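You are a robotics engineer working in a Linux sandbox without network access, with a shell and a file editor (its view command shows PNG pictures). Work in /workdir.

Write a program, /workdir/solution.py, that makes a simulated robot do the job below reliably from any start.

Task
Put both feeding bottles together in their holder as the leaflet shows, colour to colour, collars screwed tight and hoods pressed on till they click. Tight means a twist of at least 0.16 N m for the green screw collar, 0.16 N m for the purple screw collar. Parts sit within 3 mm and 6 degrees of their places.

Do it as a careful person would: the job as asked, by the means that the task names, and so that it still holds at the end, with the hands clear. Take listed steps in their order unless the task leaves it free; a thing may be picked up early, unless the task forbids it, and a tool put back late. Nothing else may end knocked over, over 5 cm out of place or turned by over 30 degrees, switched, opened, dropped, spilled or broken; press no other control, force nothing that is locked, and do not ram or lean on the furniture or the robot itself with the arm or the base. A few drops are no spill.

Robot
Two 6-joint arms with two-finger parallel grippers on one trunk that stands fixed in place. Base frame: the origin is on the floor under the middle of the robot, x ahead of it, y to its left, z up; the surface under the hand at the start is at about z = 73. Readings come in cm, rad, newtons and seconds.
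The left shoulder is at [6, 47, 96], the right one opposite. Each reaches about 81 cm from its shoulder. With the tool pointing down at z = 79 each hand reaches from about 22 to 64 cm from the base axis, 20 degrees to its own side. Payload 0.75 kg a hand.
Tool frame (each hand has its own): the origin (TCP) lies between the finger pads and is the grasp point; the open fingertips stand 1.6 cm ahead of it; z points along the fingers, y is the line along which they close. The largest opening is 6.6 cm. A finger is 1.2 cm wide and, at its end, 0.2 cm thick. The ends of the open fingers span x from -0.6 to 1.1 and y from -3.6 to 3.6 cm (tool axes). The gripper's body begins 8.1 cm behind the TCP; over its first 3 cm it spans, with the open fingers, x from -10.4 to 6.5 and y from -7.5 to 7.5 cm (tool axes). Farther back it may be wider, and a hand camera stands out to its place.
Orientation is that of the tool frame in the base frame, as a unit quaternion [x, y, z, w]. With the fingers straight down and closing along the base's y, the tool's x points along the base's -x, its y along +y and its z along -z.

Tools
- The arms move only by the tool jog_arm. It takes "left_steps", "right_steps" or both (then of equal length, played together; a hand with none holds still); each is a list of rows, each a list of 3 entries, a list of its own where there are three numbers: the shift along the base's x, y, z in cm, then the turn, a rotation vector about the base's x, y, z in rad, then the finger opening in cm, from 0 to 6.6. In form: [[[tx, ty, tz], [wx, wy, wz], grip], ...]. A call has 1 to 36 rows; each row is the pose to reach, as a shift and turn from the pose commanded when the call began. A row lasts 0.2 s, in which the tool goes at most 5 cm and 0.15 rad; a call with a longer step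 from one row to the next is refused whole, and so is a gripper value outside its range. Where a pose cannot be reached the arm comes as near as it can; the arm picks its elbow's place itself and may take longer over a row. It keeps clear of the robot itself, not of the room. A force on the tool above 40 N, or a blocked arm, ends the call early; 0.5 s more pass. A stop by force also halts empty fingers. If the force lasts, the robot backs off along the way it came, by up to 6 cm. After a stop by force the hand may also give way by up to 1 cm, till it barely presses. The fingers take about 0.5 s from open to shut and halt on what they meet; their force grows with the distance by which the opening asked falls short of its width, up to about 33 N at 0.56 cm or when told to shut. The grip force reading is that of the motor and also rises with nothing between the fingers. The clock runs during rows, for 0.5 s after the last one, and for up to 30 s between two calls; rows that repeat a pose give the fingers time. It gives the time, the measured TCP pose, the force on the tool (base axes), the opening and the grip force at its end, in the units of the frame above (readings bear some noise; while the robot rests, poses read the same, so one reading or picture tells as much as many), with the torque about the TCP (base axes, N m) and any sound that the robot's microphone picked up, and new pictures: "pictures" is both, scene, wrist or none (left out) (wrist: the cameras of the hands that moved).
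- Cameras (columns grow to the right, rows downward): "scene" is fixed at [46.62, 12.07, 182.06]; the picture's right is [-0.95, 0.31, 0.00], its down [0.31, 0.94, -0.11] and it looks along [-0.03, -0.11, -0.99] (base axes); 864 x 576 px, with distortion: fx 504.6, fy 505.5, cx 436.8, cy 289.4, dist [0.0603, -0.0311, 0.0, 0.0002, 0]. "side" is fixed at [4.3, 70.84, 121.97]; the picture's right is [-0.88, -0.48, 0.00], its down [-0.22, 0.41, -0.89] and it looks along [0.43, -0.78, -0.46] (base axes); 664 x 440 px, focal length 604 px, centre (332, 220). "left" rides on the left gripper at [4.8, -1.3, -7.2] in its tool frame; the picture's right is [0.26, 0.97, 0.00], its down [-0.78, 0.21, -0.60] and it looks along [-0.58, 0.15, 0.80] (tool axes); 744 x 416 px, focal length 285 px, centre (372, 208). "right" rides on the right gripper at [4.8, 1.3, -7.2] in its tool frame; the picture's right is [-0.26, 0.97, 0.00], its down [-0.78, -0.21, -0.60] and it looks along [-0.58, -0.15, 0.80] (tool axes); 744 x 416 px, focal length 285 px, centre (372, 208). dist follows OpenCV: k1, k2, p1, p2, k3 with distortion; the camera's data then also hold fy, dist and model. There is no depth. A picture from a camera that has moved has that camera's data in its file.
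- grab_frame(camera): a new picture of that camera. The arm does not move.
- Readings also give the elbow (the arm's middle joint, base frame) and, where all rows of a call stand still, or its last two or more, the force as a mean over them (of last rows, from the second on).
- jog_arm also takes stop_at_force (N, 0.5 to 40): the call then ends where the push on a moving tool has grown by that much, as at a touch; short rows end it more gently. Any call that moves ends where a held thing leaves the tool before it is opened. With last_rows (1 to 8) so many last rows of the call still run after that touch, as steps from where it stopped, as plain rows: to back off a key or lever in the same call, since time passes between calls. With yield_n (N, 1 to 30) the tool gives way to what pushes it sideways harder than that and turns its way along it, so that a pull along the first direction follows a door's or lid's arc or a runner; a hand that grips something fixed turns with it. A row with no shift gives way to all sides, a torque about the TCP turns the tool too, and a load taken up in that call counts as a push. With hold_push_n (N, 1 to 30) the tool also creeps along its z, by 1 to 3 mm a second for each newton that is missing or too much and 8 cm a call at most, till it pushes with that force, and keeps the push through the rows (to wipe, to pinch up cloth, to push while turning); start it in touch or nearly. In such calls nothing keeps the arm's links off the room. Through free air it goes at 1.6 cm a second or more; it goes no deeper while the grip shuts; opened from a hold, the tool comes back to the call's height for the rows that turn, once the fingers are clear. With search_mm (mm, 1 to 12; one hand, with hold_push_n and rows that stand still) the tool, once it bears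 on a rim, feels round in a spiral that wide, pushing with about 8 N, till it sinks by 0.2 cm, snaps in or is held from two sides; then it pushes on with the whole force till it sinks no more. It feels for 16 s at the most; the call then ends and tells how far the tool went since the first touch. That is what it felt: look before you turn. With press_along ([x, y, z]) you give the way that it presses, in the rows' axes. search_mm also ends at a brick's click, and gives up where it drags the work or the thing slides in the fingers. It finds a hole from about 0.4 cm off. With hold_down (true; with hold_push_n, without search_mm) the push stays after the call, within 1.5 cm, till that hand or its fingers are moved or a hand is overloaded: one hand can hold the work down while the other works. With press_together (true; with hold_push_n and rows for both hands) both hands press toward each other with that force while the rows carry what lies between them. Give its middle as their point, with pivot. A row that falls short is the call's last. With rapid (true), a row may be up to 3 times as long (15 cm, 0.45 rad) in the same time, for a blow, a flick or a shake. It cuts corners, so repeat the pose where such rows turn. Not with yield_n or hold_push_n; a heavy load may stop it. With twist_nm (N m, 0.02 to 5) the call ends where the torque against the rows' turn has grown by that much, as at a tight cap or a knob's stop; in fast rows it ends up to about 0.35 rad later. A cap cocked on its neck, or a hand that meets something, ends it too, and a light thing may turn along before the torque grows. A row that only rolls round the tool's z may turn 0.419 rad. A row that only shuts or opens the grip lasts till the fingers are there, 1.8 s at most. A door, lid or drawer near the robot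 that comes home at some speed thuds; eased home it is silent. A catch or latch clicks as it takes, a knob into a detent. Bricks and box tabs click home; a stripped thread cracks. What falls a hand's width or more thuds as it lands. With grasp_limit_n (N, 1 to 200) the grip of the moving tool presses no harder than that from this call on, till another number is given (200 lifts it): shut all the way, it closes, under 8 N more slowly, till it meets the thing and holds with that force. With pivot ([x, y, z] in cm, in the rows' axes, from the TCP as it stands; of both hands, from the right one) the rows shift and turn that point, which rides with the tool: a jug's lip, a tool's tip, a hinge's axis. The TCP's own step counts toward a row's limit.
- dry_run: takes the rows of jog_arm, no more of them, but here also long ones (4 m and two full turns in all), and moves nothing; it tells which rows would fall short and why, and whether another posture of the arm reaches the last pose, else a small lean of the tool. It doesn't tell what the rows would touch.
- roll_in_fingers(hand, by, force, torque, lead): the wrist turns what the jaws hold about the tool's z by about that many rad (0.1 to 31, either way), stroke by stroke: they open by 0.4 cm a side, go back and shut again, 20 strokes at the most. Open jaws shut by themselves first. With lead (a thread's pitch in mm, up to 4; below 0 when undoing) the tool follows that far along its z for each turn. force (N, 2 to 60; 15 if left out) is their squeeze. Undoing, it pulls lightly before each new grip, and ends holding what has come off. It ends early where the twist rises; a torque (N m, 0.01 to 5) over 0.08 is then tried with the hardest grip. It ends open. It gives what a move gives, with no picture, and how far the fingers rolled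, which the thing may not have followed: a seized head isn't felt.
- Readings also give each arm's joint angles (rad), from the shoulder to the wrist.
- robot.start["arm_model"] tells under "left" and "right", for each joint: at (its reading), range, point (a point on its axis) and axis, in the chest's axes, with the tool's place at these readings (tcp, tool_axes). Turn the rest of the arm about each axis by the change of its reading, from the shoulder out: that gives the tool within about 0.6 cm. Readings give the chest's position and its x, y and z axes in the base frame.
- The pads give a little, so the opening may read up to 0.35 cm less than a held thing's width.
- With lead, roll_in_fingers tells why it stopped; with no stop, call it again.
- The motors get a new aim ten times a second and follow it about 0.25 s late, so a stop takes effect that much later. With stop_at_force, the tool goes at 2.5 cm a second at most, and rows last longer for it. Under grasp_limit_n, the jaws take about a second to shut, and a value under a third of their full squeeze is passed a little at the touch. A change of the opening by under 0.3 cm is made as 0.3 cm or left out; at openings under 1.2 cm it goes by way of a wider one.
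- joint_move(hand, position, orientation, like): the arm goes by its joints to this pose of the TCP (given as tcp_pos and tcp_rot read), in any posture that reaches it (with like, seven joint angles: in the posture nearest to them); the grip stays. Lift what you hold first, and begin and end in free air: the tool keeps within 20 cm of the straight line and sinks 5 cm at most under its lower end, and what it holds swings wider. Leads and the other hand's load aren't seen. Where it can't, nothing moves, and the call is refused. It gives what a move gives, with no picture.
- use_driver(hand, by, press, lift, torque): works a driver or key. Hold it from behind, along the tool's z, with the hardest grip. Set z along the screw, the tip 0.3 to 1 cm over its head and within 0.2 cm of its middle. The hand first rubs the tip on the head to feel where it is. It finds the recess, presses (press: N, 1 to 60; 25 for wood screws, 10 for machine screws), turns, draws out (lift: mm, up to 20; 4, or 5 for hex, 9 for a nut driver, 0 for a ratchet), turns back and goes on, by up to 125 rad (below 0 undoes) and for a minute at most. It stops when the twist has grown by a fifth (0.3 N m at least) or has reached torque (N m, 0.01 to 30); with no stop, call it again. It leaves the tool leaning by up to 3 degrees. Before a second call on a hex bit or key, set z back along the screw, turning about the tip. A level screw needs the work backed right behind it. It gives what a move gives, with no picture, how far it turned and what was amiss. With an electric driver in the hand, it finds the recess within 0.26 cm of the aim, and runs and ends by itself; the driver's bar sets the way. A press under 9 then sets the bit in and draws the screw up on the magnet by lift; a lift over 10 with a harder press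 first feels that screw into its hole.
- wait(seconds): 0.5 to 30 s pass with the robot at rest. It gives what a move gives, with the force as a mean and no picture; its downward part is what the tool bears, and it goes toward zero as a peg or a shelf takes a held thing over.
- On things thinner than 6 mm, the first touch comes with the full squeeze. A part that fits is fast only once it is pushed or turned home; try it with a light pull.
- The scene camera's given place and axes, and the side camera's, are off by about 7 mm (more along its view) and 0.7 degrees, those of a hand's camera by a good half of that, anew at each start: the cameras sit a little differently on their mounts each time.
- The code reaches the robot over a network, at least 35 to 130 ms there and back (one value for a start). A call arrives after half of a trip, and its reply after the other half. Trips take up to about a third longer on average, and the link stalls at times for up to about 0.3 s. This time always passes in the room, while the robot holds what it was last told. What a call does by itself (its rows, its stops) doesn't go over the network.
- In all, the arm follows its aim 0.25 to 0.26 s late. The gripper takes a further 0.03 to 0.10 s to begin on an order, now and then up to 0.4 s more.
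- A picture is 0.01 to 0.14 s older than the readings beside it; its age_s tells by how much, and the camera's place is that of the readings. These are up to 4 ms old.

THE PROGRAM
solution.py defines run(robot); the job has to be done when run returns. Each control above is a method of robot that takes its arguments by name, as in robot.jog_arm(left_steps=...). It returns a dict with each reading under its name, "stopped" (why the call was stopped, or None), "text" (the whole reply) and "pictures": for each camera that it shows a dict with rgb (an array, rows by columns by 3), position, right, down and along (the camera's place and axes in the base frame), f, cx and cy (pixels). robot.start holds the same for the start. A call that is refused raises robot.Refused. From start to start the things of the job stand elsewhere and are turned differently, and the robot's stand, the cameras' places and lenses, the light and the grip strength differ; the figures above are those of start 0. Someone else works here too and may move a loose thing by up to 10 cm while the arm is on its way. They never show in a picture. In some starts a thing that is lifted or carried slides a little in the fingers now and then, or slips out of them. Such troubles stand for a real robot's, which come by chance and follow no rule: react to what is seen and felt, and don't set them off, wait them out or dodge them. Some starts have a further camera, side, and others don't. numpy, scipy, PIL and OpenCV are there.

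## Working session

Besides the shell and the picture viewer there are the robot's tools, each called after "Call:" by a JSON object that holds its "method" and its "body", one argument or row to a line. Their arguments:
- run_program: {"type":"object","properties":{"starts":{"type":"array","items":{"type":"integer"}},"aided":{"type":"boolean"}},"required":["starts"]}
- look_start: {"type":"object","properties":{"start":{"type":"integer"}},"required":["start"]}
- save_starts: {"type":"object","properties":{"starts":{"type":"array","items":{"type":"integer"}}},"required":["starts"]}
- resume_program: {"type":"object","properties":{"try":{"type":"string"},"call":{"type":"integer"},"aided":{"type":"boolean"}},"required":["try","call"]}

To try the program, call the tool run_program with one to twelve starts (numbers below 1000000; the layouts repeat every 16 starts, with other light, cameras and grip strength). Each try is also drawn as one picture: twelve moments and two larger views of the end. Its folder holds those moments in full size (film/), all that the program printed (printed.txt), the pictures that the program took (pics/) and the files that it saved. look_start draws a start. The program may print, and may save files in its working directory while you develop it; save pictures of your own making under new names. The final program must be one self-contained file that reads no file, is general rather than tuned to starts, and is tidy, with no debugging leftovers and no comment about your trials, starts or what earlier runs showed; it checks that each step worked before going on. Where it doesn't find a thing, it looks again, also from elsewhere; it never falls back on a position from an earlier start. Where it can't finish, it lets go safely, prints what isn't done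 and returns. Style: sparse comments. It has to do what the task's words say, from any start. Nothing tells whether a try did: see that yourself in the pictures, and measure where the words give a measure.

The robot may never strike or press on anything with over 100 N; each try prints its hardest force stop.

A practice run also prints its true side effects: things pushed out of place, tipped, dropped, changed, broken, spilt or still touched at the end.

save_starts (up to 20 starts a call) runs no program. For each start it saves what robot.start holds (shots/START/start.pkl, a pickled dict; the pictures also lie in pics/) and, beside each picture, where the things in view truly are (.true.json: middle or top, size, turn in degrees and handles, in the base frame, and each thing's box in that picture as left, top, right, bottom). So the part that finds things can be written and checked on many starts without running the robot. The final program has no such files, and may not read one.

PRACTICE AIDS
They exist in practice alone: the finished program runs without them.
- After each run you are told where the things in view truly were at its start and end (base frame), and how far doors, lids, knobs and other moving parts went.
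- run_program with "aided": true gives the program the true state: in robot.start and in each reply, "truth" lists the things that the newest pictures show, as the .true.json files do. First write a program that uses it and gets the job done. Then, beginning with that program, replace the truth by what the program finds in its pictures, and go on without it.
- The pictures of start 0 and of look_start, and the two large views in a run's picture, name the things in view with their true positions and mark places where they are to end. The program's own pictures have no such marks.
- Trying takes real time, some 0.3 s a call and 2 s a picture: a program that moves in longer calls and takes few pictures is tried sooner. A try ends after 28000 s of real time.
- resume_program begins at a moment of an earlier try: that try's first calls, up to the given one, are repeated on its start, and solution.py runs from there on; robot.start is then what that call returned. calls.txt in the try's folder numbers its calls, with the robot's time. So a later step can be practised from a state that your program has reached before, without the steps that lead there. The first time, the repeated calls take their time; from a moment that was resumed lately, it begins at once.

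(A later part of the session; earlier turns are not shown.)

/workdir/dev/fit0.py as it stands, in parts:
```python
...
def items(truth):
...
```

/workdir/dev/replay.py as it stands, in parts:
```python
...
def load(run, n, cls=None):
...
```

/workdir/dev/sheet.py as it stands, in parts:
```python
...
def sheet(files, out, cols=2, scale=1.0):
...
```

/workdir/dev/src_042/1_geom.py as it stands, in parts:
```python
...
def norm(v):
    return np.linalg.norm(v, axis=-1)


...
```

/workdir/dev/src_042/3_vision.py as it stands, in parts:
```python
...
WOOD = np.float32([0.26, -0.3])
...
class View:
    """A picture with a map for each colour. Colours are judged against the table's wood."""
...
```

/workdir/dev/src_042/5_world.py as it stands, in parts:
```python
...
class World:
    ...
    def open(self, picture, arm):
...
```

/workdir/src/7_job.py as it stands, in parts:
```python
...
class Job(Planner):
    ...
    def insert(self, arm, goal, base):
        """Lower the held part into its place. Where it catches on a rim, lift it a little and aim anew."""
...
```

```bash
cd /workdir && cat src/3_vision.py; ls runs/044_start1024/pics | tail -n +120 | grep png | tr '\n' ' '; cat dev/sheet.py dev/replay.py dev/build.sh
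```

```text
# ---------------------------------------------------------------- pictures

HUES = {'blue': (-0.5, 0.27), 'purple': (0.2, 0.4)}
WOOD = np.float32([0.26, -0.3])
CELL = 0.5
PLAN = np.stack(np.meshgrid(np.arange(15, 110, CELL), np.arange(-85, 85, CELL), [0], indexing='ij'), -1)[:, :, 0]

Outline = namedtuple('Outline', 'points pixels normals roles colours margins faint share')
Fit = namedtuple('Fit', 'T twist weight pull score share')


def ramp(values, low, high):
    return np.clip((values - low) / (high - low), 0, 1).astype(np.float32)


def camera_pose(picture):
    axes = np.array([picture[name] for name in ('right', 'down', 'along')]).T
    return pose(Rotation.from_matrix(axes).as_matrix(), picture['position'])


class View:
    """A picture with a map for each colour. Colours are judged against the table's wood."""

    def __init__(self, picture, balances, learn):
        rgb = picture['rgb']
        self.focal = np.array([picture['f'], picture.get('fy', picture['f'])])
        self.centre = np.array([picture['cx'], picture['cy']]) - 0.5
        self.size = np.array(rgb.shape[1::-1])
        if picture.get('dist') is not None:
            K = np.r_[np.c_[np.diag(self.focal), self.centre], [Z]]
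            maps = cv2.initUndistortRectifyMap(K, np.array(picture['dist'], float), None, K, rgb.shape[1::-1], cv2.CV_32FC1)
            rgb = cv2.remap(rgb, *maps, cv2.INTER_CUBIC, borderMode=cv2.BORDER_REPLICATE)
        self.T = camera_pose(picture)
        self.image = cv2.GaussianBlur(rgb.astype(np.float32), (0, 0), 0.6)
        logs = np.log(cv2.GaussianBlur(self.image, (0, 0), 0.7) + 6)
        chroma, light = logs[..., ::2] - logs[..., 1:2], self.image.max(2)
        if learn or not balances:
            brown = (chroma[..., 0] > 0.12) & (chroma[..., 1] < -0.1) & (light > 50)
            brown &= chroma.sum(2) > np.percentile(chroma.sum(2)[brown], 80) - 0.07
            balances.append([*np.median(chroma[brown], 0), np.median(light[brown])])
        *wood, level = np.median(balances, 0)
        self.image /= level
        chroma, self.light = chroma + WOOD - np.float32(wood), light / level
        strength, self.yellow = norm(chroma), -chroma.sum(2)
        warm = ramp(chroma[..., 0], 0.05, 0.13) * ramp(self.light, 0.35, 0.5)
        rising = (np.indices(self.size).T - self.centre) / self.focal @ self.T[2, :2] + self.T[2, 2]
        # Above the table's skyline any brown may be a teat in the shade.
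        aloft = ramp(rising, -0.3, -0.15) * ramp(chroma @ WOOD, 0.05, 0.1) * ramp(self.light, 0.2, 0.35)
        self.maps = {'white': ramp(strength, 0.28, 0.14) * ramp(self.light, 0.55, 0.75),
                     'wood': ramp(chroma @ WOOD, 0.09, 0.13) * warm,
                     'bamboo': ramp(self.yellow, 0.07, 0.13) * warm,
                     'amber': np.maximum(ramp(self.yellow, 0.05, 0.28) ** 2 * warm, aloft)}
        self.maps['green'] = (ramp(chroma @ np.float32([-1, -0.45]), 0.07, 0.24) * ramp(chroma[..., 1], 0.05, -0.05)
                              * ramp(self.light, 0.15, 0.3))
        for name, hue in HUES.items():
            hue = np.float32(hue)
            match = (chroma @ hue - 0.8 * abs(chroma @ (hue[::-1] * [1, -1]))) / (hue @ hue)
            self.maps[name] = ramp(match, 0.1, 0.4) * ramp(self.light, 0.15, 0.3)
        dark = cv2.morphologyEx(np.uint8((self.light < 0.55) & (strength < 0.2) | (self.light < 0.12)), cv2.MORPH_OPEN,
                                np.ones((3, 3)))
        labels = cv2.connectedComponents(dark)[1]
        border = np.unique(np.r_[labels[2], labels[-3], labels[:, 2], labels[:, -3]])
        self.robot = cv2.dilate(np.float32(np.isin(labels, border[border > 0])), np.ones((5, 5)))

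    def project(self, points):
        local = (points - self.T[:3, 3]) @ self.T[:3, :3]
        return local[..., :2] / np.maximum(local[..., 2:], 0.1) * self.focal + self.centre

    def inside(self, pixels):
        return ((pixels > 3) & (pixels < self.size - 4)).all(-1)

    def from_above(self, image, height):
        pixels = self.project(PLAN + height * Z)
        return self.sample(image, pixels) * self.inside(pixels)

    def covered(self, things):
        mask = np.zeros_like(self.light)
        for thing in things:
            for piece in thing.pieces:
                points = apply(thing.T @ piece.offset, piece.shape.skin())
                points = points[(points - self.T[:3, 3]) @ self.T[:3, 2] > 2]
                if len(points) > 2:
                    cv2.fillConvexPoly(mask, cv2.convexHull(np.int32(self.project(points).round())), 1)
        return cv2.dilate(mask, np.ones((3, 3)))

    def scale(self, point):
        return self.focal[0] / max((point - self.T[:3, 3]) @ self.T[:3, 2], 1)

    def gradient(self, points, normals, centre):
        """How far points move along normals in the picture for a twist about the centre."""
        local = (points - self.T[:3, 3]) @ self.T[:3, :3]
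        flat = normals * self.focal / local[:, 2:]
        g = np.c_[flat, -(flat * local[:, :2]).sum(1) / local[:, 2]] @ self.T[:3, :3].T
        return np.c_[g, np.cross(points - centre, g)]

    @staticmethod
    def sample(image, pixels):
        return cv2.remap(image, np.float32(pixels), None, cv2.INTER_LINEAR, borderMode=cv2.BORDER_REPLICATE)

    def outline(self, thing, T, others, fingers=True):
        eye, parts, total = self.T[:3, 3], [], 1e-6
        solids = [(piece.shape, at @ piece.offset) for owner, at in [(thing, T)] + [(o, o.T) for o in others]
                  for piece in owner.pieces]
        for index, piece in enumerate(thing.pieces):
            if piece.colour is None:
                continue
            M = solids[index][1]
            points, tangents, normals, roles = piece.shape.outline(apply(inverse(M), eye)[0])
            pixels, ahead, outside = self.project(apply(M, np.array([points, points + tangents, points + 0.01 * normals])))
            spacing = 6 if isinstance(piece.shape, Slab) else 2.5
            keep = np.diff(np.floor(np.cumsum(np.minimum(norm(ahead - pixels) / spacing, 1))), prepend=0) > 0
            total += keep.sum()
            keep &= self.inside(pixels)
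            if fingers and keep.any():
                keep &= self.sample(self.robot, pixels[None])[0] < 0.5
            points, normals = apply(M, points), unit((ahead - pixels)[:, ::-1] * [1, -1])
            normals *= np.sign((normals * (outside - pixels)).sum(1))[:, None]
            rays = unit(eye - points)
            for other, (shape, at) in enumerate(solids):
                middle = apply(at, Z * shape.high / 2)[0]
                near = keep & (norm(np.cross(middle - points, rays)) < shape.radius + shape.high / 2)
                if other != index and near.any():
                    keep[near] = ~shape.blocks(apply(inverse(at), points[near]), rays[near] @ at[:3, :3], 0.1)
            colours = np.where((roles != BAND) & (piece.shape is SHAPES['bottle']), 'white', piece.colour)
            margins = np.full(len(points), max(1.5, 0.09 * piece.shape.radius * self.scale(M[:3, 3])))
            faint = np.full(len(points), piece.shape in (SHAPES['teat'], SHAPES['hood']))
            parts.append([a[keep] for a in (points, pixels, normals, roles, colours, margins, faint)])
        columns = [np.concatenate(column) for column in zip(*parts)]
        return Outline(*columns, len(columns[0]) / total)

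    def coloured(self, outline, pixels):
        values = np.zeros(pixels.shape[:2], np.float32)
        for colour in set(outline.colours):
            rows = outline.colours == colour
            values[rows] = self.sample(self.maps[colour], pixels[rows])
        return values

    def edges(self, outline, reach):
        """For each outline point, the offset to the best edge within reach and that edge's clearness."""
        offsets = np.arange(-reach - 1, reach + 2)
        lines = outline.pixels[:, None] + np.arange(-reach - 3, reach + 4)[:, None] * outline.normals[:, None]
        across = outline.normals[:, None, ::-1] * [1, -1]
        shades = sum(self.sample(self.image, lines + k * across) for k in (-1, 0, 1)) / 3
        colour = self.coloured(outline, lines)
        within, beyond = colour[:, :-4], colour[:, 4:]
        gate = np.where(outline.roles[:, None] == INNER, 0.6 * np.maximum(within, beyond), np.maximum(within - beyond, 0))
        response = norm(shades[:, 3:-1] - shades[:, 1:-3])
        amber = outline.colours == 'amber'
        response[amber] += 0.3 * np.maximum(colour[amber, 1:-3] - colour[amber, 3:-1], 0)
        gate[outline.faint] = 2 * np.maximum(gate, 0.4 * within)[outline.faint]
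        response *= gate * (1 - self.sample(self.robot, lines[:, 2:-2]))
        best = (np.sqrt(response) * np.exp(-0.5 * (offsets / reach) ** 2))[:, 1:-1].argmax(1) + 1
        a, b, c = (response[np.arange(len(best)), best + k] for k in (-1, 0, 1))
        offset = offsets[best] + np.clip(0.5 * (a - c) / np.minimum(a - 2 * b + c, -1e-6), -0.5, 0.5)
        return offset, ramp(b, 0.02, 0.13) * (b >= np.maximum(a, c))

    def slide(self, outline, spread):
        """The shift of the whole outline that best parts its colour from the surroundings, and how well."""
        reach = np.minimum(3 * np.sqrt(np.diag(spread)) + 1, 120)
        shifts = np.stack(grid(*(np.linspace(-r, r, 2 * int(min(r / 1.5, 20)) + 1) if r > 1.5 else [0] for r in reach)), 1)
        rows = np.flatnonzero(outline.roles != INNER)
        if not len(rows):
            return np.zeros(2), 0
        few = Outline(*(column[rows[::len(rows) // 60 + 1]] for column in outline[:-1]), 1)
        within, beyond = (self.coloured(few, (few.pixels + side * few.margins[:, None] * few.normals)[:, None] + shifts)
                          for side in (-1, 1))
        far = (shifts @ np.linalg.inv(spread + np.eye(2)) * shifts).sum(1)
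        contrast = (within - beyond).mean(0) - 0.008 * far
        return shifts[contrast.argmax()], contrast.max()

    def marks(self, thing, T):
        """From -1 to 1: whether the marks show that tell a part from its look-alikes."""
        if thing.kind == 'bottle':
            outline = self.outline(thing, T, [])
            bands = outline.roles == BAND
            steps = np.array([-0.35, 0.5])[:, None, None] * self.scale(thing.centre(T)) * outline.normals[bands]
            band, beside = self.sample(self.yellow, outline.pixels[bands] + steps).mean(1) if bands.any() else (0, 0)
            return np.clip(8 * (band - beside), -1, 1) * (1 if thing.colour == 'green' else -1)
        if thing.kind not in ('teat', 'collar', 'hood'):
            return 0
        middle = self.project(apply(T, np.c_[0.7 * np.cos(AROUND), 0.7 * np.sin(AROUND), np.full(64, 2.2)]))[None]
        if thing.kind == 'teat':
            return np.clip(4 * self.sample(self.maps['amber'], middle).mean() - 2, -1, 1)
        hole = ramp(self.sample(self.light, middle), 0.5, 0.3).mean()
        end_on = ramp(abs(unit(T[:3, 3] - self.T[:3, 3]) @ T[:3, 2]), 0.6, 0.85)
        return (2 * hole - 1) * end_on if thing.kind == 'collar' else 1 - 2 * hole

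    def merit(self, thing, fit):
        toppled = min(round(tilt_of(fit.T)), 1 if self.scale(fit.T[:3, 3]) > 8 else 2)
        return fit.score * fit.share ** 0.2 + 0.2 * self.marks(thing, fit.T) - 0.05 * toppled

    def fit(self, thing, start, doubt, others, rounds=7):
        """Fit a thing's outline, from a pose with the covariance doubt. None where too little of it shows."""
        centre, twist = thing.centre(start), np.zeros(6)
        scale, outline = self.scale(centre), self.outline(thing, start, others, fingers=False)
        if len(outline.points) < 12:
            return None
        J = self.gradient(np.tile(outline.points.mean(0), (2, 1)), np.eye(2), centre)
        spread = J @ doubt @ J.T
        gain = doubt @ J.T @ np.linalg.inv(spread + np.eye(2))
        if spread.trace() > 8:
            twist = gain @ self.slide(outline, spread)[0]
        rest, J = doubt - gain @ J @ doubt, self.gradient(outline.points, outline.normals, centre)
        widest = np.clip(3 + 2 * np.sqrt((J @ rest * J).sum(1).mean()), 3, 20)
        finest = max(2, 0.13 * scale) if thing.kind == 'bottle' else 2  # Clear plastic has soft edges from close by.
        for reach in np.round(np.geomspace(max(widest, finest), finest, rounds)).astype(int):
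            T = thing.moved(start, twist)
            outline = self.outline(thing, T, others)
            if len(outline.points) < 12:
                return None
            offset, clear = self.edges(outline, reach)
            weights = 0.5 * clear / (1 + (offset / (0.4 * reach)) ** 2) * np.where(outline.roles == INNER, 0.5, 1)
            J = self.gradient(outline.points, outline.normals, thing.centre(T))
            weight = (J.T * weights) @ J
            pull = (J.T * weights) @ offset + weight @ twist
            twist = np.linalg.solve(np.eye(6) + doubt @ weight, doubt @ pull)
        score = np.mean(clear * np.exp(-0.5 * (offset / (0.7 + 0.025 * scale)) ** 2))
        return Fit(thing.moved(start, twist), twist, weight, pull, score, outline.share)

170_left.png 172_scene.png 174_left.png 176_scene.png 178_left.png 180_scene.png 184_left.png 186_scene.png 188_left.png 190_scene.png 192_left.png 194_scene.png 196_left.png 198_scene.png 202_left.png 204_scene.png 206_left.png 208_scene.png 210_left.png 212_scene.png 214_left.png 216_scene.png 220_left.png 226_scene.png 228_left.png 232_left.png 239_left.png 241_left.png 244_scene.png 246_left.png 248_scene.png 250_left.png 252_scene.png 254_left.png 256_scene.png 260_left.png 262_scene.png 264_left.png 266_scene.png 268_left.png 270_scene.png 272_left.png 274_scene.png 278_left.png 280_scene.png 282_left.png 284_scene.png 286_left.png 288_scene.png 290_left.png 292_scene.png 296_left.png import sys, cv2, numpy as np
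def sheet(files, out, cols=2, scale=1.0):
    ims=[]
    for f in files:
        im=cv2.imread(f) if isinstance(f,str) else f
        im=cv2.resize(im,None,fx=scale,fy=scale,interpolation=cv2.INTER_AREA if scale<1 else cv2.INTER_CUBIC)
        if isinstance(f,str): cv2.putText(im,f.split('/')[-1],(4,14),0,0.5,(0,255,255),1)
        ims.append(im)
    h=max(i.shape[0] for i in ims); w=max(i.shape[1] for i in ims)
    rows=(len(ims)+cols-1)//cols
    W=np.zeros((rows*h,cols*w,3),np.uint8)
    for k,im in enumerate(ims):
        W[(k//cols)*h:(k//cols)*h+im.shape[0],(k%cols)*w:(k%cols)*w+im.shape[1]]=im
    cv2.imwrite(out,W)
if __name__=='__main__':
    sheet(sys.argv[4:],sys.argv[1],int(sys.argv[2]),float(sys.argv[3]))
import glob, pickle, json, sys
exec(''.join(open(f).read() for f in sorted(glob.glob('/workdir/src/[0-9]*.py'))))
np.set_printoptions(precision=2, suppress=True, linewidth=200)
class Stub:
    start = pickle.load(open('/workdir/shots/0/start.pkl', 'rb'))
_cache = {}
def snaps(run):
    if run not in _cache:
        _cache.clear(); _cache[run] = pickle.load(open(glob.glob(f'/workdir/runs/{run}*/snaps.pkl')[0] if '_' not in run else f'/workdir/runs/{run}/snaps.pkl', 'rb'))
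    return _cache[run]
def load(run, n, cls=None):
    s = n if isinstance(n, dict) else next(s for s in snaps(run) if s['n'] == n)
    w = (cls or Job)(Stub); by = {t.slot.start: t for t in w.things}; w.things = []
    for slot, T, pieces in s['things']:
        t = by[slot]; t.T = T; t.pieces = [Piece(SHAPES[k], c, o) for k, c, o in pieces]; w.things.append(t)
    for a, d in zip(w.arms, s['arms']):
        a.q = a.anchor = a.command = d['q']; a.errors, a.mount, a.width = d['errors'], d['mount'], d['width']; a.opening = a.width; a.held = by.get(d['held'])
        if a.held: a.grip = GRIPS[a.held.kind][0]
    names = {None: None, 'left': w.arms[0], 'right': w.arms[1]}
    w.P, w.scene_errors, w.table = s['P'].copy(), s['scene'], s['table']; w.balances = {names[k]: list(v) for k, v in s['balances'].items()}
    w.mounted = [by[k] for k in s.get('mounted', [])]
    pic = {**s['picture'], 'rgb': cv2.imdecode(s['picture']['rgb'], 1)}; arm = names[s['arm']]
    v = View(pic, w.balances[arm], False); v.arm, v.given = arm, v.T; w.aim(v); w.truth = s['truth']; w.pic = pic
    if arm: arm.view = v
    return w, v
def overlay(v, outlines, k=2):
    im = cv2.resize(np.clip(v.image[..., ::-1] * 150, 0, 255).astype(np.uint8), None, fx=k, fy=k, interpolation=cv2.INTER_CUBIC)
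    for o in outlines:
        for a, r in zip(o.pixels, o.roles): cv2.circle(im, tuple(np.round(((a + .5) * k - .5) * 8).astype(int)), 8, [(0, 0, 255), (0, 255, 255), (255, 0, 255)][int(r)], -1, cv2.LINE_AA, 3)
    return im
#!/bin/bash
cd /workdir; cat src/[0-9]*.py > solution.py
[ "$1" = debug ] && cat dev/debug.py >> solution.py
python3 -m py_compile solution.py && rm -rf __pycache__ && wc -l solution.py
```

View /workdir/runs/044_start1024/film.png

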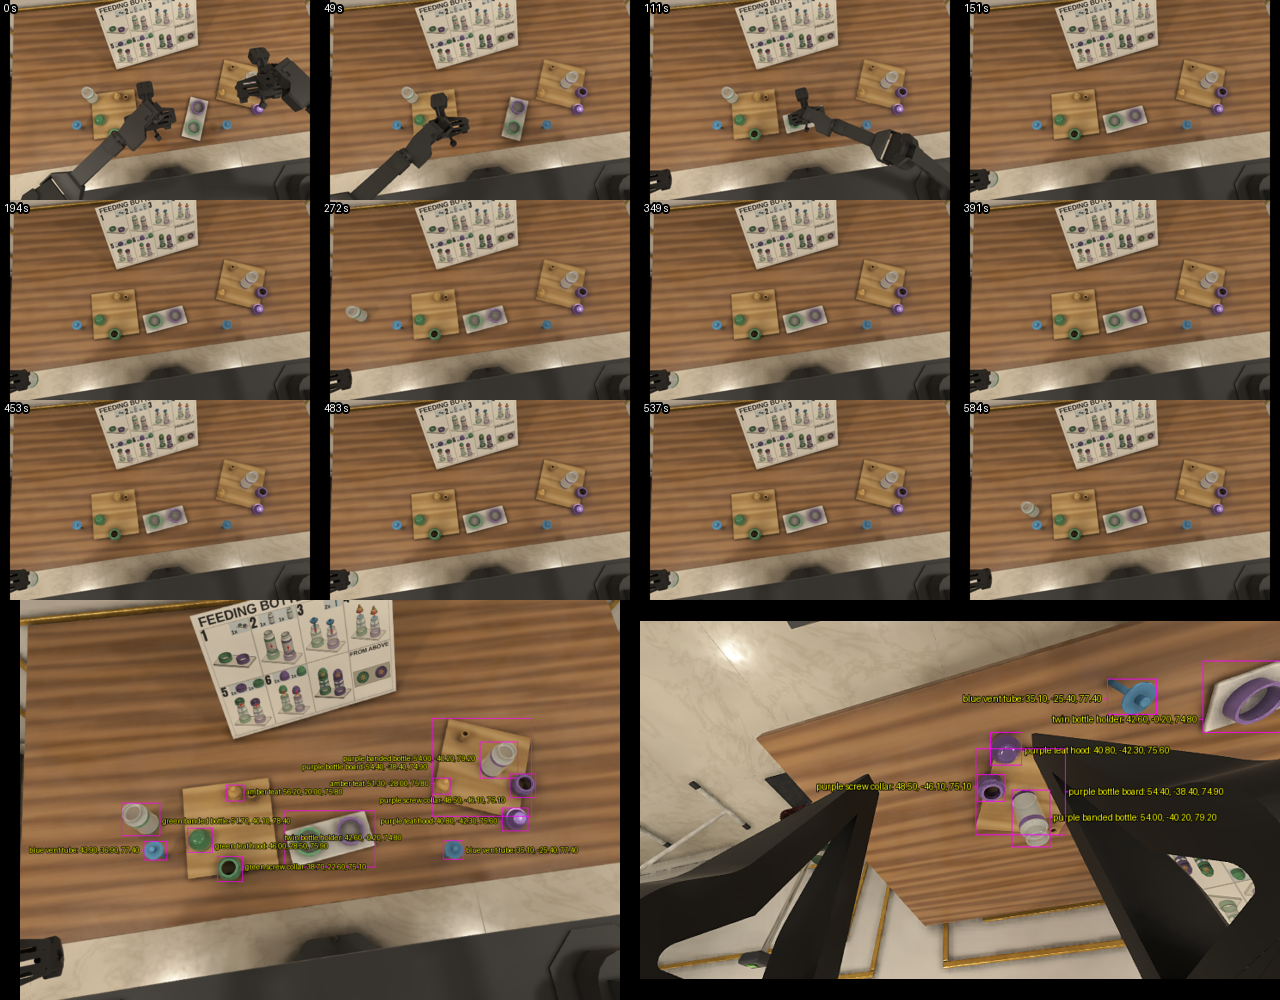

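```bash
cd /workdir && P=runs/044_start1024/pics; python3 dev/sheet.py /tmp/s.png 2 0.9 $P/067_right.png $P/084_left.png $P/089_left.png $P/094_left.png $P/120_left.png $P/174_left.png $P/250_left.png $P/290_left.png
```

```text
(no output)
```

View /tmp/s.png

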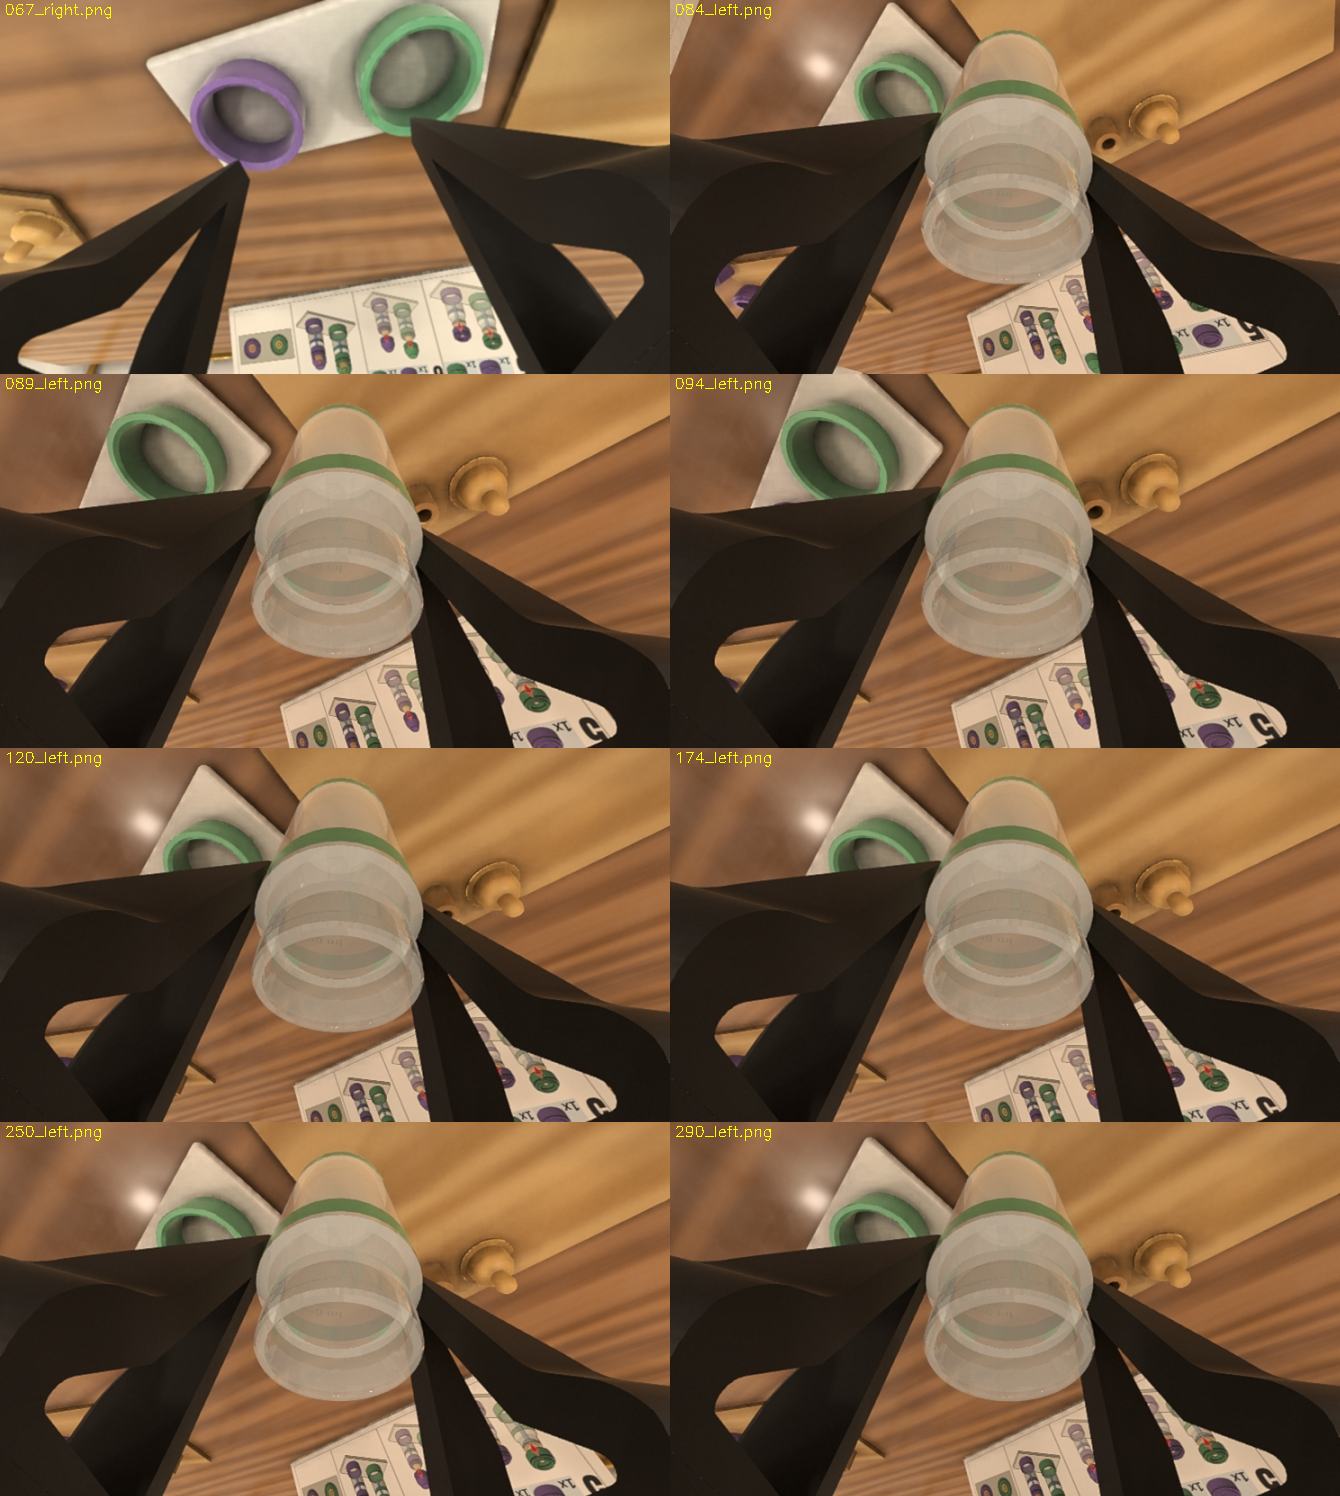

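```bash
cd /workdir && cat > /tmp/m.py <<'E'
import sys; sys.path.insert(0,'dev')
from replay import *
from sheet import sheet
P='runs/044_start1024/pics/'
def pic(n):
    j=json.load(open(P+n+'.json')); j=j.get('camera',j)
    j['rgb']=cv2.imread(P+n+'.png')[...,::-1]
    return j
print(json.load(open(P+'089_left.json')))
bal=[]
for n in ['009','012','015','018','020','023','026','072','077']:
    View(pic(n+'_left'),bal,True)
print(np.array(bal), np.median(bal,0))
ims=[]
for n in ['020_left','077_left','089_left','120_left']:
    p=pic(n); v=View(p,bal,False)
    im=p['rgb'][...,::-1].copy(); im[v.robot>0.5]=(im[v.robot>0.5]*0.5+np.array([0,0,127])).astype(np.uint8)
    ims.append(im)
    for xy in [(60,180),(200,150),(150,300),(600,280),(700,300),(100,140)]:
        c=p['rgb'][xy[1]-2:xy[1]+3,xy[0]-2:xy[0]+3].reshape(-1,3).mean(0); print(n,xy,c,v.light[xy[1],xy[0]])
sheet(ims,'/tmp/s.png',2,0.9)
E
python3 /tmp/m.py
```

```text
{'position': [44.0, 17.42, 92.46], 'right': [0.6498, 0.7599, -0.0234], 'down': [0.5922, -0.4865, 0.6423], 'along': [0.4766, -0.4312, -0.7662], 'f': 285.4, 'cx': 372.0, 'cy': 208.0, 'age_s': 0.111}
[[  0.37  -0.41 158.57]
 [  0.19  -0.23 171.82]
 [  0.19  -0.22 179.06]
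 [  0.34  -0.35 143.74]
 [  0.31  -0.32 156.29]
 [  0.2   -0.23 155.69]
 [  0.37  -0.41 163.18]
 [  0.38  -0.42 145.69]
 [  0.38  -0.41 146.25]] [  0.34  -0.35 156.29]
020_left (60, 180) [32.08 25.6  19.12] 0.20317955
020_left (200, 150) [38.68 29.56 21.32] 0.24247542
020_left (150, 300) [29.88 23.6  17.32] 0.19195025
020_left (600, 280) [35.2  26.6  19.84] 0.22149579
020_left (700, 300) [34.92 27.24 20.76] 0.2221687
020_left (100, 140) [49.52 35.52 23.6 ] 0.31199172
077_left (60, 180) [31.88 23.96 17.88] 0.20352378
077_left (200, 150) [34.88 26.04 18.04] 0.21918353
077_left (150, 300) [27.96 22.2  17.24] 0.18619286
077_left (600, 280) [31.88 24.48 17.16] 0.2047282
077_left (700, 300) [32.8  25.4  18.12] 0.21079774
077_left (100, 140) [51.28 37.6  25.12] 0.33055845
089_left (60, 180) [42.12 32.36 23.56] 0.26838014
089_left (200, 150) [47.16 35.36 25.08] 0.30160084
089_left (150, 300) [32.36 26.72 21.08] 0.2110775
089_left (600, 280) [29.88 23.08 16.44] 0.19106944
089_left (700, 300) [52.6 38.2 26.8] 0.3647125
089_left (100, 140) [194.76 169.84 147.96] 1.2378811
120_left (60, 180) [40.32 31.4  23.56] 0.2613982
120_left (200, 150) [44.04 33.16 23.44] 0.28241333
120_left (150, 300) [28.88 23.72 18.44] 0.18837115
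120_left (600, 280) [26.84 20.44 14.24] 0.17011179
120_left (700, 300) [50.92 37.32 26.28] 0.34810594
120_left (100, 140) [117.84  79.2   53.12] 0.7525525
```

View /tmp/s.png

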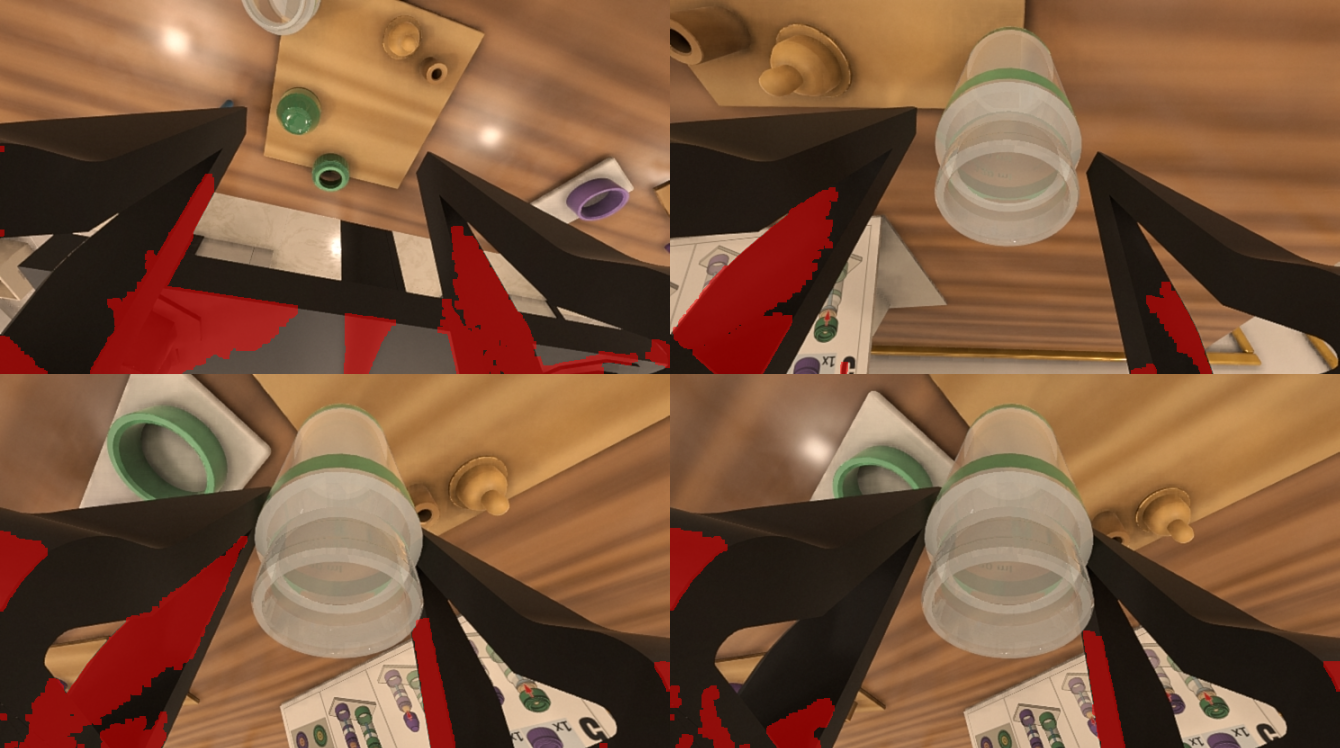

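```bash
cd /workdir && ls runs | sed 's/_start.*//' | sort | uniq -c | tail -12; du -sh runs shots; df -h . | tail -1; ls shots | wc -l; ls runs/040_start204 | head; cat > dev/t_mask.py <<'E'
"""Finger pixels' light and chroma in each try (open hand)."""
import sys; sys.path.insert(0,'/workdir/dev')
from replay import *
def pic(f):
    j=json.load(open(f[:-4]+'.json')); j['rgb']=cv2.imread(f)[...,::-1]; return j
def views(run, cam, n=7):
    files=sorted(glob.glob(f'{run}/pics/*_{cam}.png'))
    bal=[]
    for f in files[1:n+1]: View(pic(f),bal,True)
    return files,bal
def chroma_of(v,p,bal):
    logs=np.log(cv2.GaussianBlur(cv2.GaussianBlur(p['rgb'].astype(np.float32),(0,0),.6),(0,0),.7)+6)
    return logs[...,::2]-logs[...,1:2]+WOOD-np.float32(np.median(bal,0)[:2])
if __name__=='__main__':
    out=[]
    for run in sorted(glob.glob('/workdir/runs/03[8]_*')+glob.glob('/workdir/runs/04[04]_*')):
        for cam in ('left','right'):
            files,bal=views(run,cam)
            if len(files)<8: continue
            vs=[(View(pic(f),bal,False),pic(f)) for f in files[1:8]]
            L=np.array([v.light for v,_ in vs])
            finger=cv2.erode(np.uint8(L.max(0)<0.5),np.ones((7,7)))>0
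            finger[300:]=False
            C=np.array([chroma_of(v,p,bal) for v,p in vs])
            cover=[v.robot[finger].mean() for v,_ in vs]
            S=norm(C)[:,finger]; l=L[:,finger]
            print(run[-13:],cam[0],'px',finger.sum(),'cover min %.2f mean %.2f'%(min(cover),np.mean(cover)),'light',np.percentile(l,[50,99]),'str',np.percentile(S,[50,99]),'bal',np.median(bal,0))
E
python3 dev/t_mask.py
```

```text
      3 033
      3 034
      3 035
      4 036
      6 037
     12 038
      1 039
     12 040
      2 041
      3 042
      5 043
     12 044
16G	runs
96M	shots
/dev/vda        252G   18G   64G  22% /
16
calls.txt
film
film.png
log.txt
pics
printed.txt
sends.pkl
snaps.pkl
solution.py
v005.jpg
038_start1000 l px 45407 cover min 0.87 mean 0.93 light [0.24 0.39] str [0.13 0.33] bal [  0.3   -0.31 142.88]
038_start1000 r px 44355 cover min 0.65 mean 0.90 light [0.26 0.44] str [0.12 0.23] bal [  0.28  -0.32 142.94]
038_start1001 l px 44008 cover min 0.85 mean 0.93 light [0.25 0.41] str [0.13 0.28] bal [  0.31  -0.32 150.35]
038_start1001 r px 43187 cover min 0.89 mean 0.95 light [0.24 0.4 ] str [0.12 0.28] bal [  0.29  -0.31 138.94]
038_start1002 l px 44381 cover min 0.80 mean 0.90 light [0.25 0.4 ] str [0.13 0.28] bal [  0.28  -0.31 149.3 ]
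038_start1002 r px 44564 cover min 0.82 mean 0.95 light [0.28 0.44] str [0.12 0.25] bal [  0.25  -0.29 189.63]
038_start1003 l px 30657 cover min 0.75 mean 0.92 light [0.29 0.43] str [0.13 0.26] bal [  0.26  -0.33 178.71]
038_start1003 r px 42260 cover min 0.87 mean 0.96 light [0.27 0.44] str [0.12 0.25] bal [  0.25  -0.33 159.57]
038_start1004 l px 45226 cover min 0.50 mean 0.80 light [0.24 0.39] str [0.16 0.31] bal [  0.33  -0.3  148.84]
038_start1004 r px 39445 cover min 0.76 mean 0.94 light [0.26 0.38] str [0.12 0.28] bal [  0.26  -0.29 149.26]
038_start1005 l px 43883 cover min 0.81 mean 0.88 light [0.26 0.4 ] str [0.13 0.27] bal [  0.24  -0.33 158.13]
038_start1005 r px 46612 cover min 0.61 mean 0.90 light [0.25 0.43] str [0.14 0.25] bal [  0.3   -0.34 165.87]
038_start1006 l px 39359 cover min 0.48 mean 0.81 light [0.24 0.4 ] str [0.14 0.28] bal [  0.29  -0.3  127.42]
038_start1006 r px 43559 cover min 0.87 mean 0.97 light [0.24 0.4 ] str [0.11 0.25] bal [  0.26  -0.29 126.43]
038_start1007 l px 42538 cover min 0.84 mean 0.96 light [0.24 0.39] str [0.12 0.24] bal [  0.26  -0.3  141.97]
038_start1007 r px 41968 cover min 0.85 mean 0.97 light [0.23 0.37] str [0.12 0.24] bal [  0.27  -0.34 134.05]
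038_start1008 l px 45226 cover min 0.81 mean 0.90 light [0.24 0.39] str [0.13 0.26] bal [  0.32  -0.33 142.84]
038_start1008 r px 31468 cover min 0.87 mean 0.96 light [0.28 0.44] str [0.11 0.24] bal [  0.27  -0.31 156.75]
038_start1009 l px 43512 cover min 0.81 mean 0.93 light [0.25 0.41] str [0.12 0.26] bal [  0.29  -0.34 135.45]
038_start1009 r px 45385 cover min 0.85 mean 0.95 light [0.24 0.4 ] str [0.12 0.26] bal [  0.3   -0.33 126.19]
038_start1010 l px 37814 cover min 0.84 mean 0.89 light [0.26 0.42] str [0.13 0.29] bal [  0.32  -0.35 131.69]
038_start1010 r px 39582 cover min 0.80 mean 0.95 light [0.26 0.39] str [0.11 0.27] bal [  0.27  -0.34 142.58]
038_start1011 l px 41348 cover min 0.83 mean 0.90 light [0.25 0.39] str [0.13 0.27] bal [  0.28  -0.31 155.23]
038_start1011 r px 45035 cover min 0.66 mean 0.92 light [0.24 0.43] str [0.12 0.25] bal [  0.29  -0.31 137.11]
/040_start204 l px 42745 cover min 0.70 mean 0.91 light [0.25 0.43] str [0.12 0.27] bal [  0.28  -0.29 143.72]
/040_start204 r px 48805 cover min 0.87 mean 0.97 light [0.24 0.43] str [0.11 0.25] bal [  0.27  -0.27 134.03]
/040_start205 l px 39398 cover min 0.80 mean 0.92 light [0.26 0.39] str [0.13 0.26] bal [  0.25  -0.31 142.08]
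/040_start205 r px 43924 cover min 0.82 mean 0.93 light [0.24 0.39] str [0.13 0.25] bal [  0.27  -0.32 132.54]
/040_start206 l px 49348 cover min 0.76 mean 0.92 light [0.25 0.43] str [0.12 0.27] bal [  0.26  -0.34 174.08]
/040_start206 r px 49908 cover min 0.91 mean 0.98 light [0.24 0.43] str [0.1  0.23] bal [  0.22  -0.27 152.74]
/040_start207 l px 43942 cover min 0.84 mean 0.96 light [0.26 0.41] str [0.12 0.24] bal [  0.28  -0.32 138.91]
/040_start207 r px 43001 cover min 0.85 mean 0.93 light [0.25 0.4 ] str [0.13 0.26] bal [  0.34  -0.33 139.49]
/040_start208 l px 48167 cover min 0.75 mean 0.93 light [0.25 0.42] str [0.13 0.25] bal [  0.23  -0.33 161.71]
/040_start208 r px 47323 cover min 0.69 mean 0.92 light [0.26 0.42] str [0.12 0.24] bal [  0.23  -0.33 192.49]
/040_start209 l px 42880 cover min 0.84 mean 0.94 light [0.25 0.43] str [0.12 0.26] bal [  0.28  -0.28 134.11]
/040_start209 r px 41179 cover min 0.88 mean 0.96 light [0.25 0.4 ] str [0.12 0.26] bal [  0.31  -0.33 129.01]
/040_start210 l px 44862 cover min 0.85 mean 0.92 light [0.25 0.41] str [0.13 0.28] bal [  0.21  -0.26 187.99]
/040_start210 r px 39633 cover min 0.80 mean 0.93 light [0.27 0.4 ] str [0.12 0.26] bal [  0.25  -0.29 173.04]
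/040_start211 l px 41475 cover min 0.76 mean 0.89 light [0.23 0.39] str [0.13 0.29] bal [  0.27  -0.32 108.42]
/040_start211 r px 44063 cover min 0.76 mean 0.94 light [0.26 0.42] str [0.12 0.23] bal [  0.29  -0.33 146.  ]
/040_start212 l px 42768 cover min 0.89 mean 0.94 light [0.24 0.4 ] str [0.12 0.26] bal [  0.33  -0.34 138.09]
/040_start212 r px 45733 cover min 0.83 mean 0.95 light [0.24 0.43] str [0.13 0.26] bal [  0.34  -0.37 144.77]
/040_start213 l px 37745 cover min 0.88 mean 0.95 light [0.25 0.41] str [0.11 0.25] bal [  0.26  -0.3  135.49]
/040_start213 r px 42163 cover min 0.93 mean 0.98 light [0.24 0.4 ] str [0.11 0.22] bal [  0.24  -0.28 137.43]
/040_start214 l px 48190 cover min 0.56 mean 0.77 light [0.25 0.43] str [0.16 0.31] bal [  0.31  -0.32 148.97]
/040_start214 r px 46768 cover min 0.89 mean 0.96 light [0.25 0.42] str [0.12 0.23] bal [  0.29  -0.31 151.73]
/040_start215 l px 39418 cover min 0.50 mean 0.84 light [0.23 0.4 ] str [0.14 0.3 ] bal [  0.29  -0.35 133.92]
/040_start215 r px 44073 cover min 0.86 mean 0.96 light [0.23 0.41] str [0.12 0.28] bal [  0.31  -0.32 137.97]
044_start1020 l px 40485 cover min 0.66 mean 0.89 light [0.26 0.4 ] str [0.14 0.28] bal [  0.3   -0.32 163.51]
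044_start1020 r px 34438 cover min 0.83 mean 0.95 light [0.27 0.43] str [0.11 0.28] bal [  0.29  -0.3  143.94]
044_start1021 l px 47435 cover min 0.69 mean 0.89 light [0.24 0.42] str [0.13 0.28] bal [  0.29  -0.33 150.24]
044_start1021 r px 50170 cover min 0.49 mean 0.71 light [0.23 0.43] str [0.18 0.29] bal [  0.35  -0.32 146.69]
044_start1022 l px 47676 cover min 0.65 mean 0.89 light [0.24 0.42] str [0.12 0.25] bal [  0.25  -0.24 138.72]
044_start1022 r px 46476 cover min 0.88 mean 0.97 light [0.25 0.42] str [0.1  0.24] bal [  0.28  -0.24 120.84]
044_start1023 l px 51227 cover min 0.87 mean 0.96 light [0.25 0.43] str [0.11 0.24] bal [  0.26  -0.25 138.99]
044_start1023 r px 48494 cover min 0.91 mean 0.96 light [0.25 0.42] str [0.11 0.24] bal [  0.24  -0.27 147.25]
044_start1024 l px 47720 cover min 0.00 mean 0.04 light [0.23 0.4 ] str [0.27 0.4 ] bal [  0.31  -0.32 158.57]
044_start1024 r px 43731 cover min 0.67 mean 0.92 light [0.26 0.4 ] str [0.12 0.25] bal [  0.31  -0.39 145.58]
044_start1025 l px 43714 cover min 0.80 mean 0.94 light [0.24 0.41] str [0.11 0.25] bal [  0.27  -0.31 135.88]
044_start1025 r px 37409 cover min 0.93 mean 0.97 light [0.25 0.39] str [0.1  0.24] bal [  0.24  -0.28 117.62]
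044_start1026 l px 40218 cover min 0.85 mean 0.90 light [0.25 0.4 ] str [0.13 0.28] bal [  0.28  -0.26 170.46]
044_start1026 r px 46191 cover min 0.66 mean 0.92 light [0.26 0.45] str [0.13 0.27] bal [  0.31  -0.29 178.22]
044_start1027 l px 40120 cover min 0.41 mean 0.66 light [0.26 0.39] str [0.17 0.32] bal [  0.31  -0.31 148.89]
044_start1027 r px 46932 cover min 0.79 mean 0.94 light [0.26 0.45] str [0.12 0.27] bal [  0.28  -0.32 149.17]
044_start1028 l px 48489 cover min 0.56 mean 0.76 light [0.25 0.44] str [0.17 0.29] bal [  0.31  -0.32 149.86]
044_start1028 r px 44169 cover min 0.60 mean 0.84 light [0.26 0.41] str [0.14 0.27] bal [  0.34  -0.36 139.37]
044_start1029 l px 34577 cover min 0.82 mean 0.94 light [0.25 0.43] str [0.11 0.25] bal [  0.24  -0.26 121.78]
044_start1029 r px 49372 cover min 0.87 mean 0.97 light [0.23 0.41] str [0.11 0.24] bal [  0.24  -0.26 116.34]
044_start1030 l px 52353 cover min 0.62 mean 0.76 light [0.24 0.41] str [0.16 0.32] bal [  0.33  -0.3  134.67]
044_start1030 r px 50250 cover min 0.92 mean 0.98 light [0.23 0.4 ] str [0.1  0.22] bal [  0.25  -0.28 133.29]
044_start1031 l px 44124 cover min 0.49 mean 0.84 light [0.26 0.43] str [0.15 0.29] bal [  0.28  -0.31 142.7 ]
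044_start1031 r px 43748 cover min 0.83 mean 0.96 light [0.27 0.43] str [0.12 0.27] bal [  0.25  -0.32 156.12]
```

```bash
cd /workdir && cat > dev/t_bal.py <<'E'
"""Colour balance estimators: how constant the fingers' and the whites' corrected colours are over tries."""
import sys, os; sys.path.insert(0,'/workdir/dev')
from t_mask import *
def raw(f):
    im=cv2.GaussianBlur(cv2.imread(f)[...,::-1].astype(np.float32),(0,0),.6)
    logs=np.log(cv2.GaussianBlur(im,(0,0),.7)+6)
    return (logs[...,::2]-logs[...,1:2])[::3,::3], im.max(2)[::3,::3]
def data():
    if os.path.exists('/tmp/bal.pkl'): return pickle.load(open('/tmp/bal.pkl','rb'))
    D={}
    for run in sorted(glob.glob('/workdir/runs/03[3-8]_*')+glob.glob('/workdir/runs/04[0-4]_*')):
        for cam in ('left','right','scene'):
            files=sorted(glob.glob(f'{run}/pics/*_{cam}.png'))
            if len(files)>=8: D[run.split('_start')[1],cam]=[raw(f) for f in (files[1:8] if cam!='scene' else files[1:3])]
    pickle.dump(D,open('/tmp/bal.pkl','wb')); return D
def old(c,l):
    b=(c[...,0]>.12)&(c[...,1]<-.1)&(l>50)
    b&=c.sum(2)>np.percentile(c.sum(2)[b],80)-.07
    return [*np.median(c[b],0),np.median(l[b])]
def new(p,m):
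    def f(c,l):
        b=(c[...,0]>.12)&(c[...,1]<-.1)&(l>50)
        b&=c[...,0]>np.percentile(c[...,0][b],p)-m
        b&=c.sum(2)>np.percentile(c.sum(2)[b],80)-.07
        return [*np.median(c[b],0),np.median(l[b])]
    return f
if __name__=='__main__':
    D=data(); print(len(D))
    base={}
    for name,f in [('old',old)]+[(f'p{p} m{m}',new(p,m)) for p in (80,90,95) for m in (.1,.13,.16)]:
        rows=[];keys=[];first=[];sc=[]
        for k,vs in D.items():
            B=np.array([f(c,l) for c,l in vs]); b=np.median(B,0); base.setdefault(k,b)
            if k[1]=='scene': sc.append(b-base[k]); continue
            L=np.array([l for _,l in vs]); fin=cv2.erode(np.uint8(L.max(0)<.5*b[2]),np.ones((3,3)))>0; fin[100:]=0
            t=np.median(np.array([c for c,_ in vs])[:,fin].reshape(-1,2),0)+WOOD-b[:2]
            rows.append([*t,norm(t),*(b-base[k]),abs(B-b)[:,:2].max()]); keys.append(k)
        R=np.array(rows); w=np.argsort(-R[:,2])[:3]
        print(name,'tint',R[:,:3].mean(0),'sd %.3f'%R[:,2].std(),'worst',[(keys[i][0],round(R[i,2],2)) for i in w],'shift',np.round(np.median(R[:,3:6],0),3).tolist(),'jump',np.percentile(R[:,6],[50,90,100]),'scene',abs(np.array(sc)).max(0))
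E
python3 dev/t_bal.py
```

```text
bash: 13183 Killed                     python3 dev/t_bal.py
```

```bash
cd /workdir && rm -f /tmp/bal.pkl; sed -i 's/return (logs\[...,::2\]-logs\[...,1:2\])\[::3,::3\], im.max(2)\[::3,::3\]/return (logs[...,::2]-logs[...,1:2])[::3,::3].copy(), im.max(2)[::3,::3].copy()/' dev/t_bal.py && python3 dev/t_bal.py
```

```text
182
old tint [ 0.08 -0.09  0.12] sd 0.028 worst [('103', np.float32(0.32)), ('1024', np.float32(0.27)), ('7', np.float32(0.18))] shift [0.0, 0.0, 0.0] jump [0.04 0.06 0.13] scene [0. 0. 0.]
p80 m0.1 tint [ 0.08 -0.09  0.12] sd 0.010 worst [('103', np.float32(0.15)), ('1024', np.float32(0.14)), ('1006', np.float32(0.13))] shift [0.0020000000949949026, -0.003000000026077032, 0.0989999994635582] jump [0.04 0.05 0.07] scene [0.01 0.02 4.66]
p80 m0.13 tint [ 0.08 -0.09  0.12] sd 0.011 worst [('103', np.float32(0.15)), ('1024', np.float32(0.14)), ('1031', np.float32(0.14))] shift [0.0010000000474974513, -0.0010000000474974513, 0.04800000041723251] jump [0.04 0.06 0.07] scene [0.01 0.02 4.67]
p80 m0.16 tint [ 0.08 -0.09  0.12] sd 0.012 worst [('103', np.float32(0.16)), ('1024', np.float32(0.15)), ('7', np.float32(0.14))] shift [0.0, -0.0, 0.0] jump [0.04 0.06 0.07] scene [0.01 0.02 4.68]
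p90 m0.1 tint [ 0.08 -0.09  0.12] sd 0.010 worst [('103', np.float32(0.15)), ('1024', np.float32(0.14)), ('1006', np.float32(0.13))] shift [0.0020000000949949026, -0.003000000026077032, 0.07500000298023224] jump [0.04 0.05 0.06] scene [0.01 0.02 4.67]
p90 m0.13 tint [ 0.08 -0.09  0.12] sd 0.011 worst [('103', np.float32(0.15)), ('1024', np.float32(0.14)), ('1031', np.float32(0.14))] shift [0.0010000000474974513, -0.0020000000949949026, 0.0689999982714653] jump [0.04 0.05 0.07] scene [0.01 0.02 4.66]
p90 m0.16 tint [ 0.08 -0.09  0.12] sd 0.011 worst [('103', np.float32(0.15)), ('1024', np.float32(0.15)), ('1031', np.float32(0.14))] shift [0.0, -0.0010000000474974513, 0.0] jump [0.04 0.06 0.08] scene [0.01 0.02 4.67]
p95 m0.1 tint [ 0.08 -0.09  0.11] sd 0.010 worst [('103', np.float32(0.15)), ('1024', np.float32(0.14)), ('1006', np.float32(0.13))] shift [0.0020000000949949026, -0.004000000189989805, 0.007000000216066837] jump [0.04 0.05 0.06] scene [0.01 0.02 4.85]
p95 m0.13 tint [ 0.08 -0.09  0.12] sd 0.010 worst [('103', np.float32(0.15)), ('1024', np.float32(0.14)), ('1006', np.float32(0.14))] shift [0.0010000000474974513, -0.0020000000949949026, 0.10499999672174454] jump [0.04 0.05 0.07] scene [0.01 0.02 4.65]
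p95 m0.16 tint [ 0.08 -0.09  0.12] sd 0.011 worst [('103', np.float32(0.15)), ('1024', np.float32(0.14)), ('1031', np.float32(0.14))] shift [0.0010000000474974513, -0.0010000000474974513, 0.02500000037252903] jump [0.04 0.06 0.07] scene [0.01 0.02 4.67]
```

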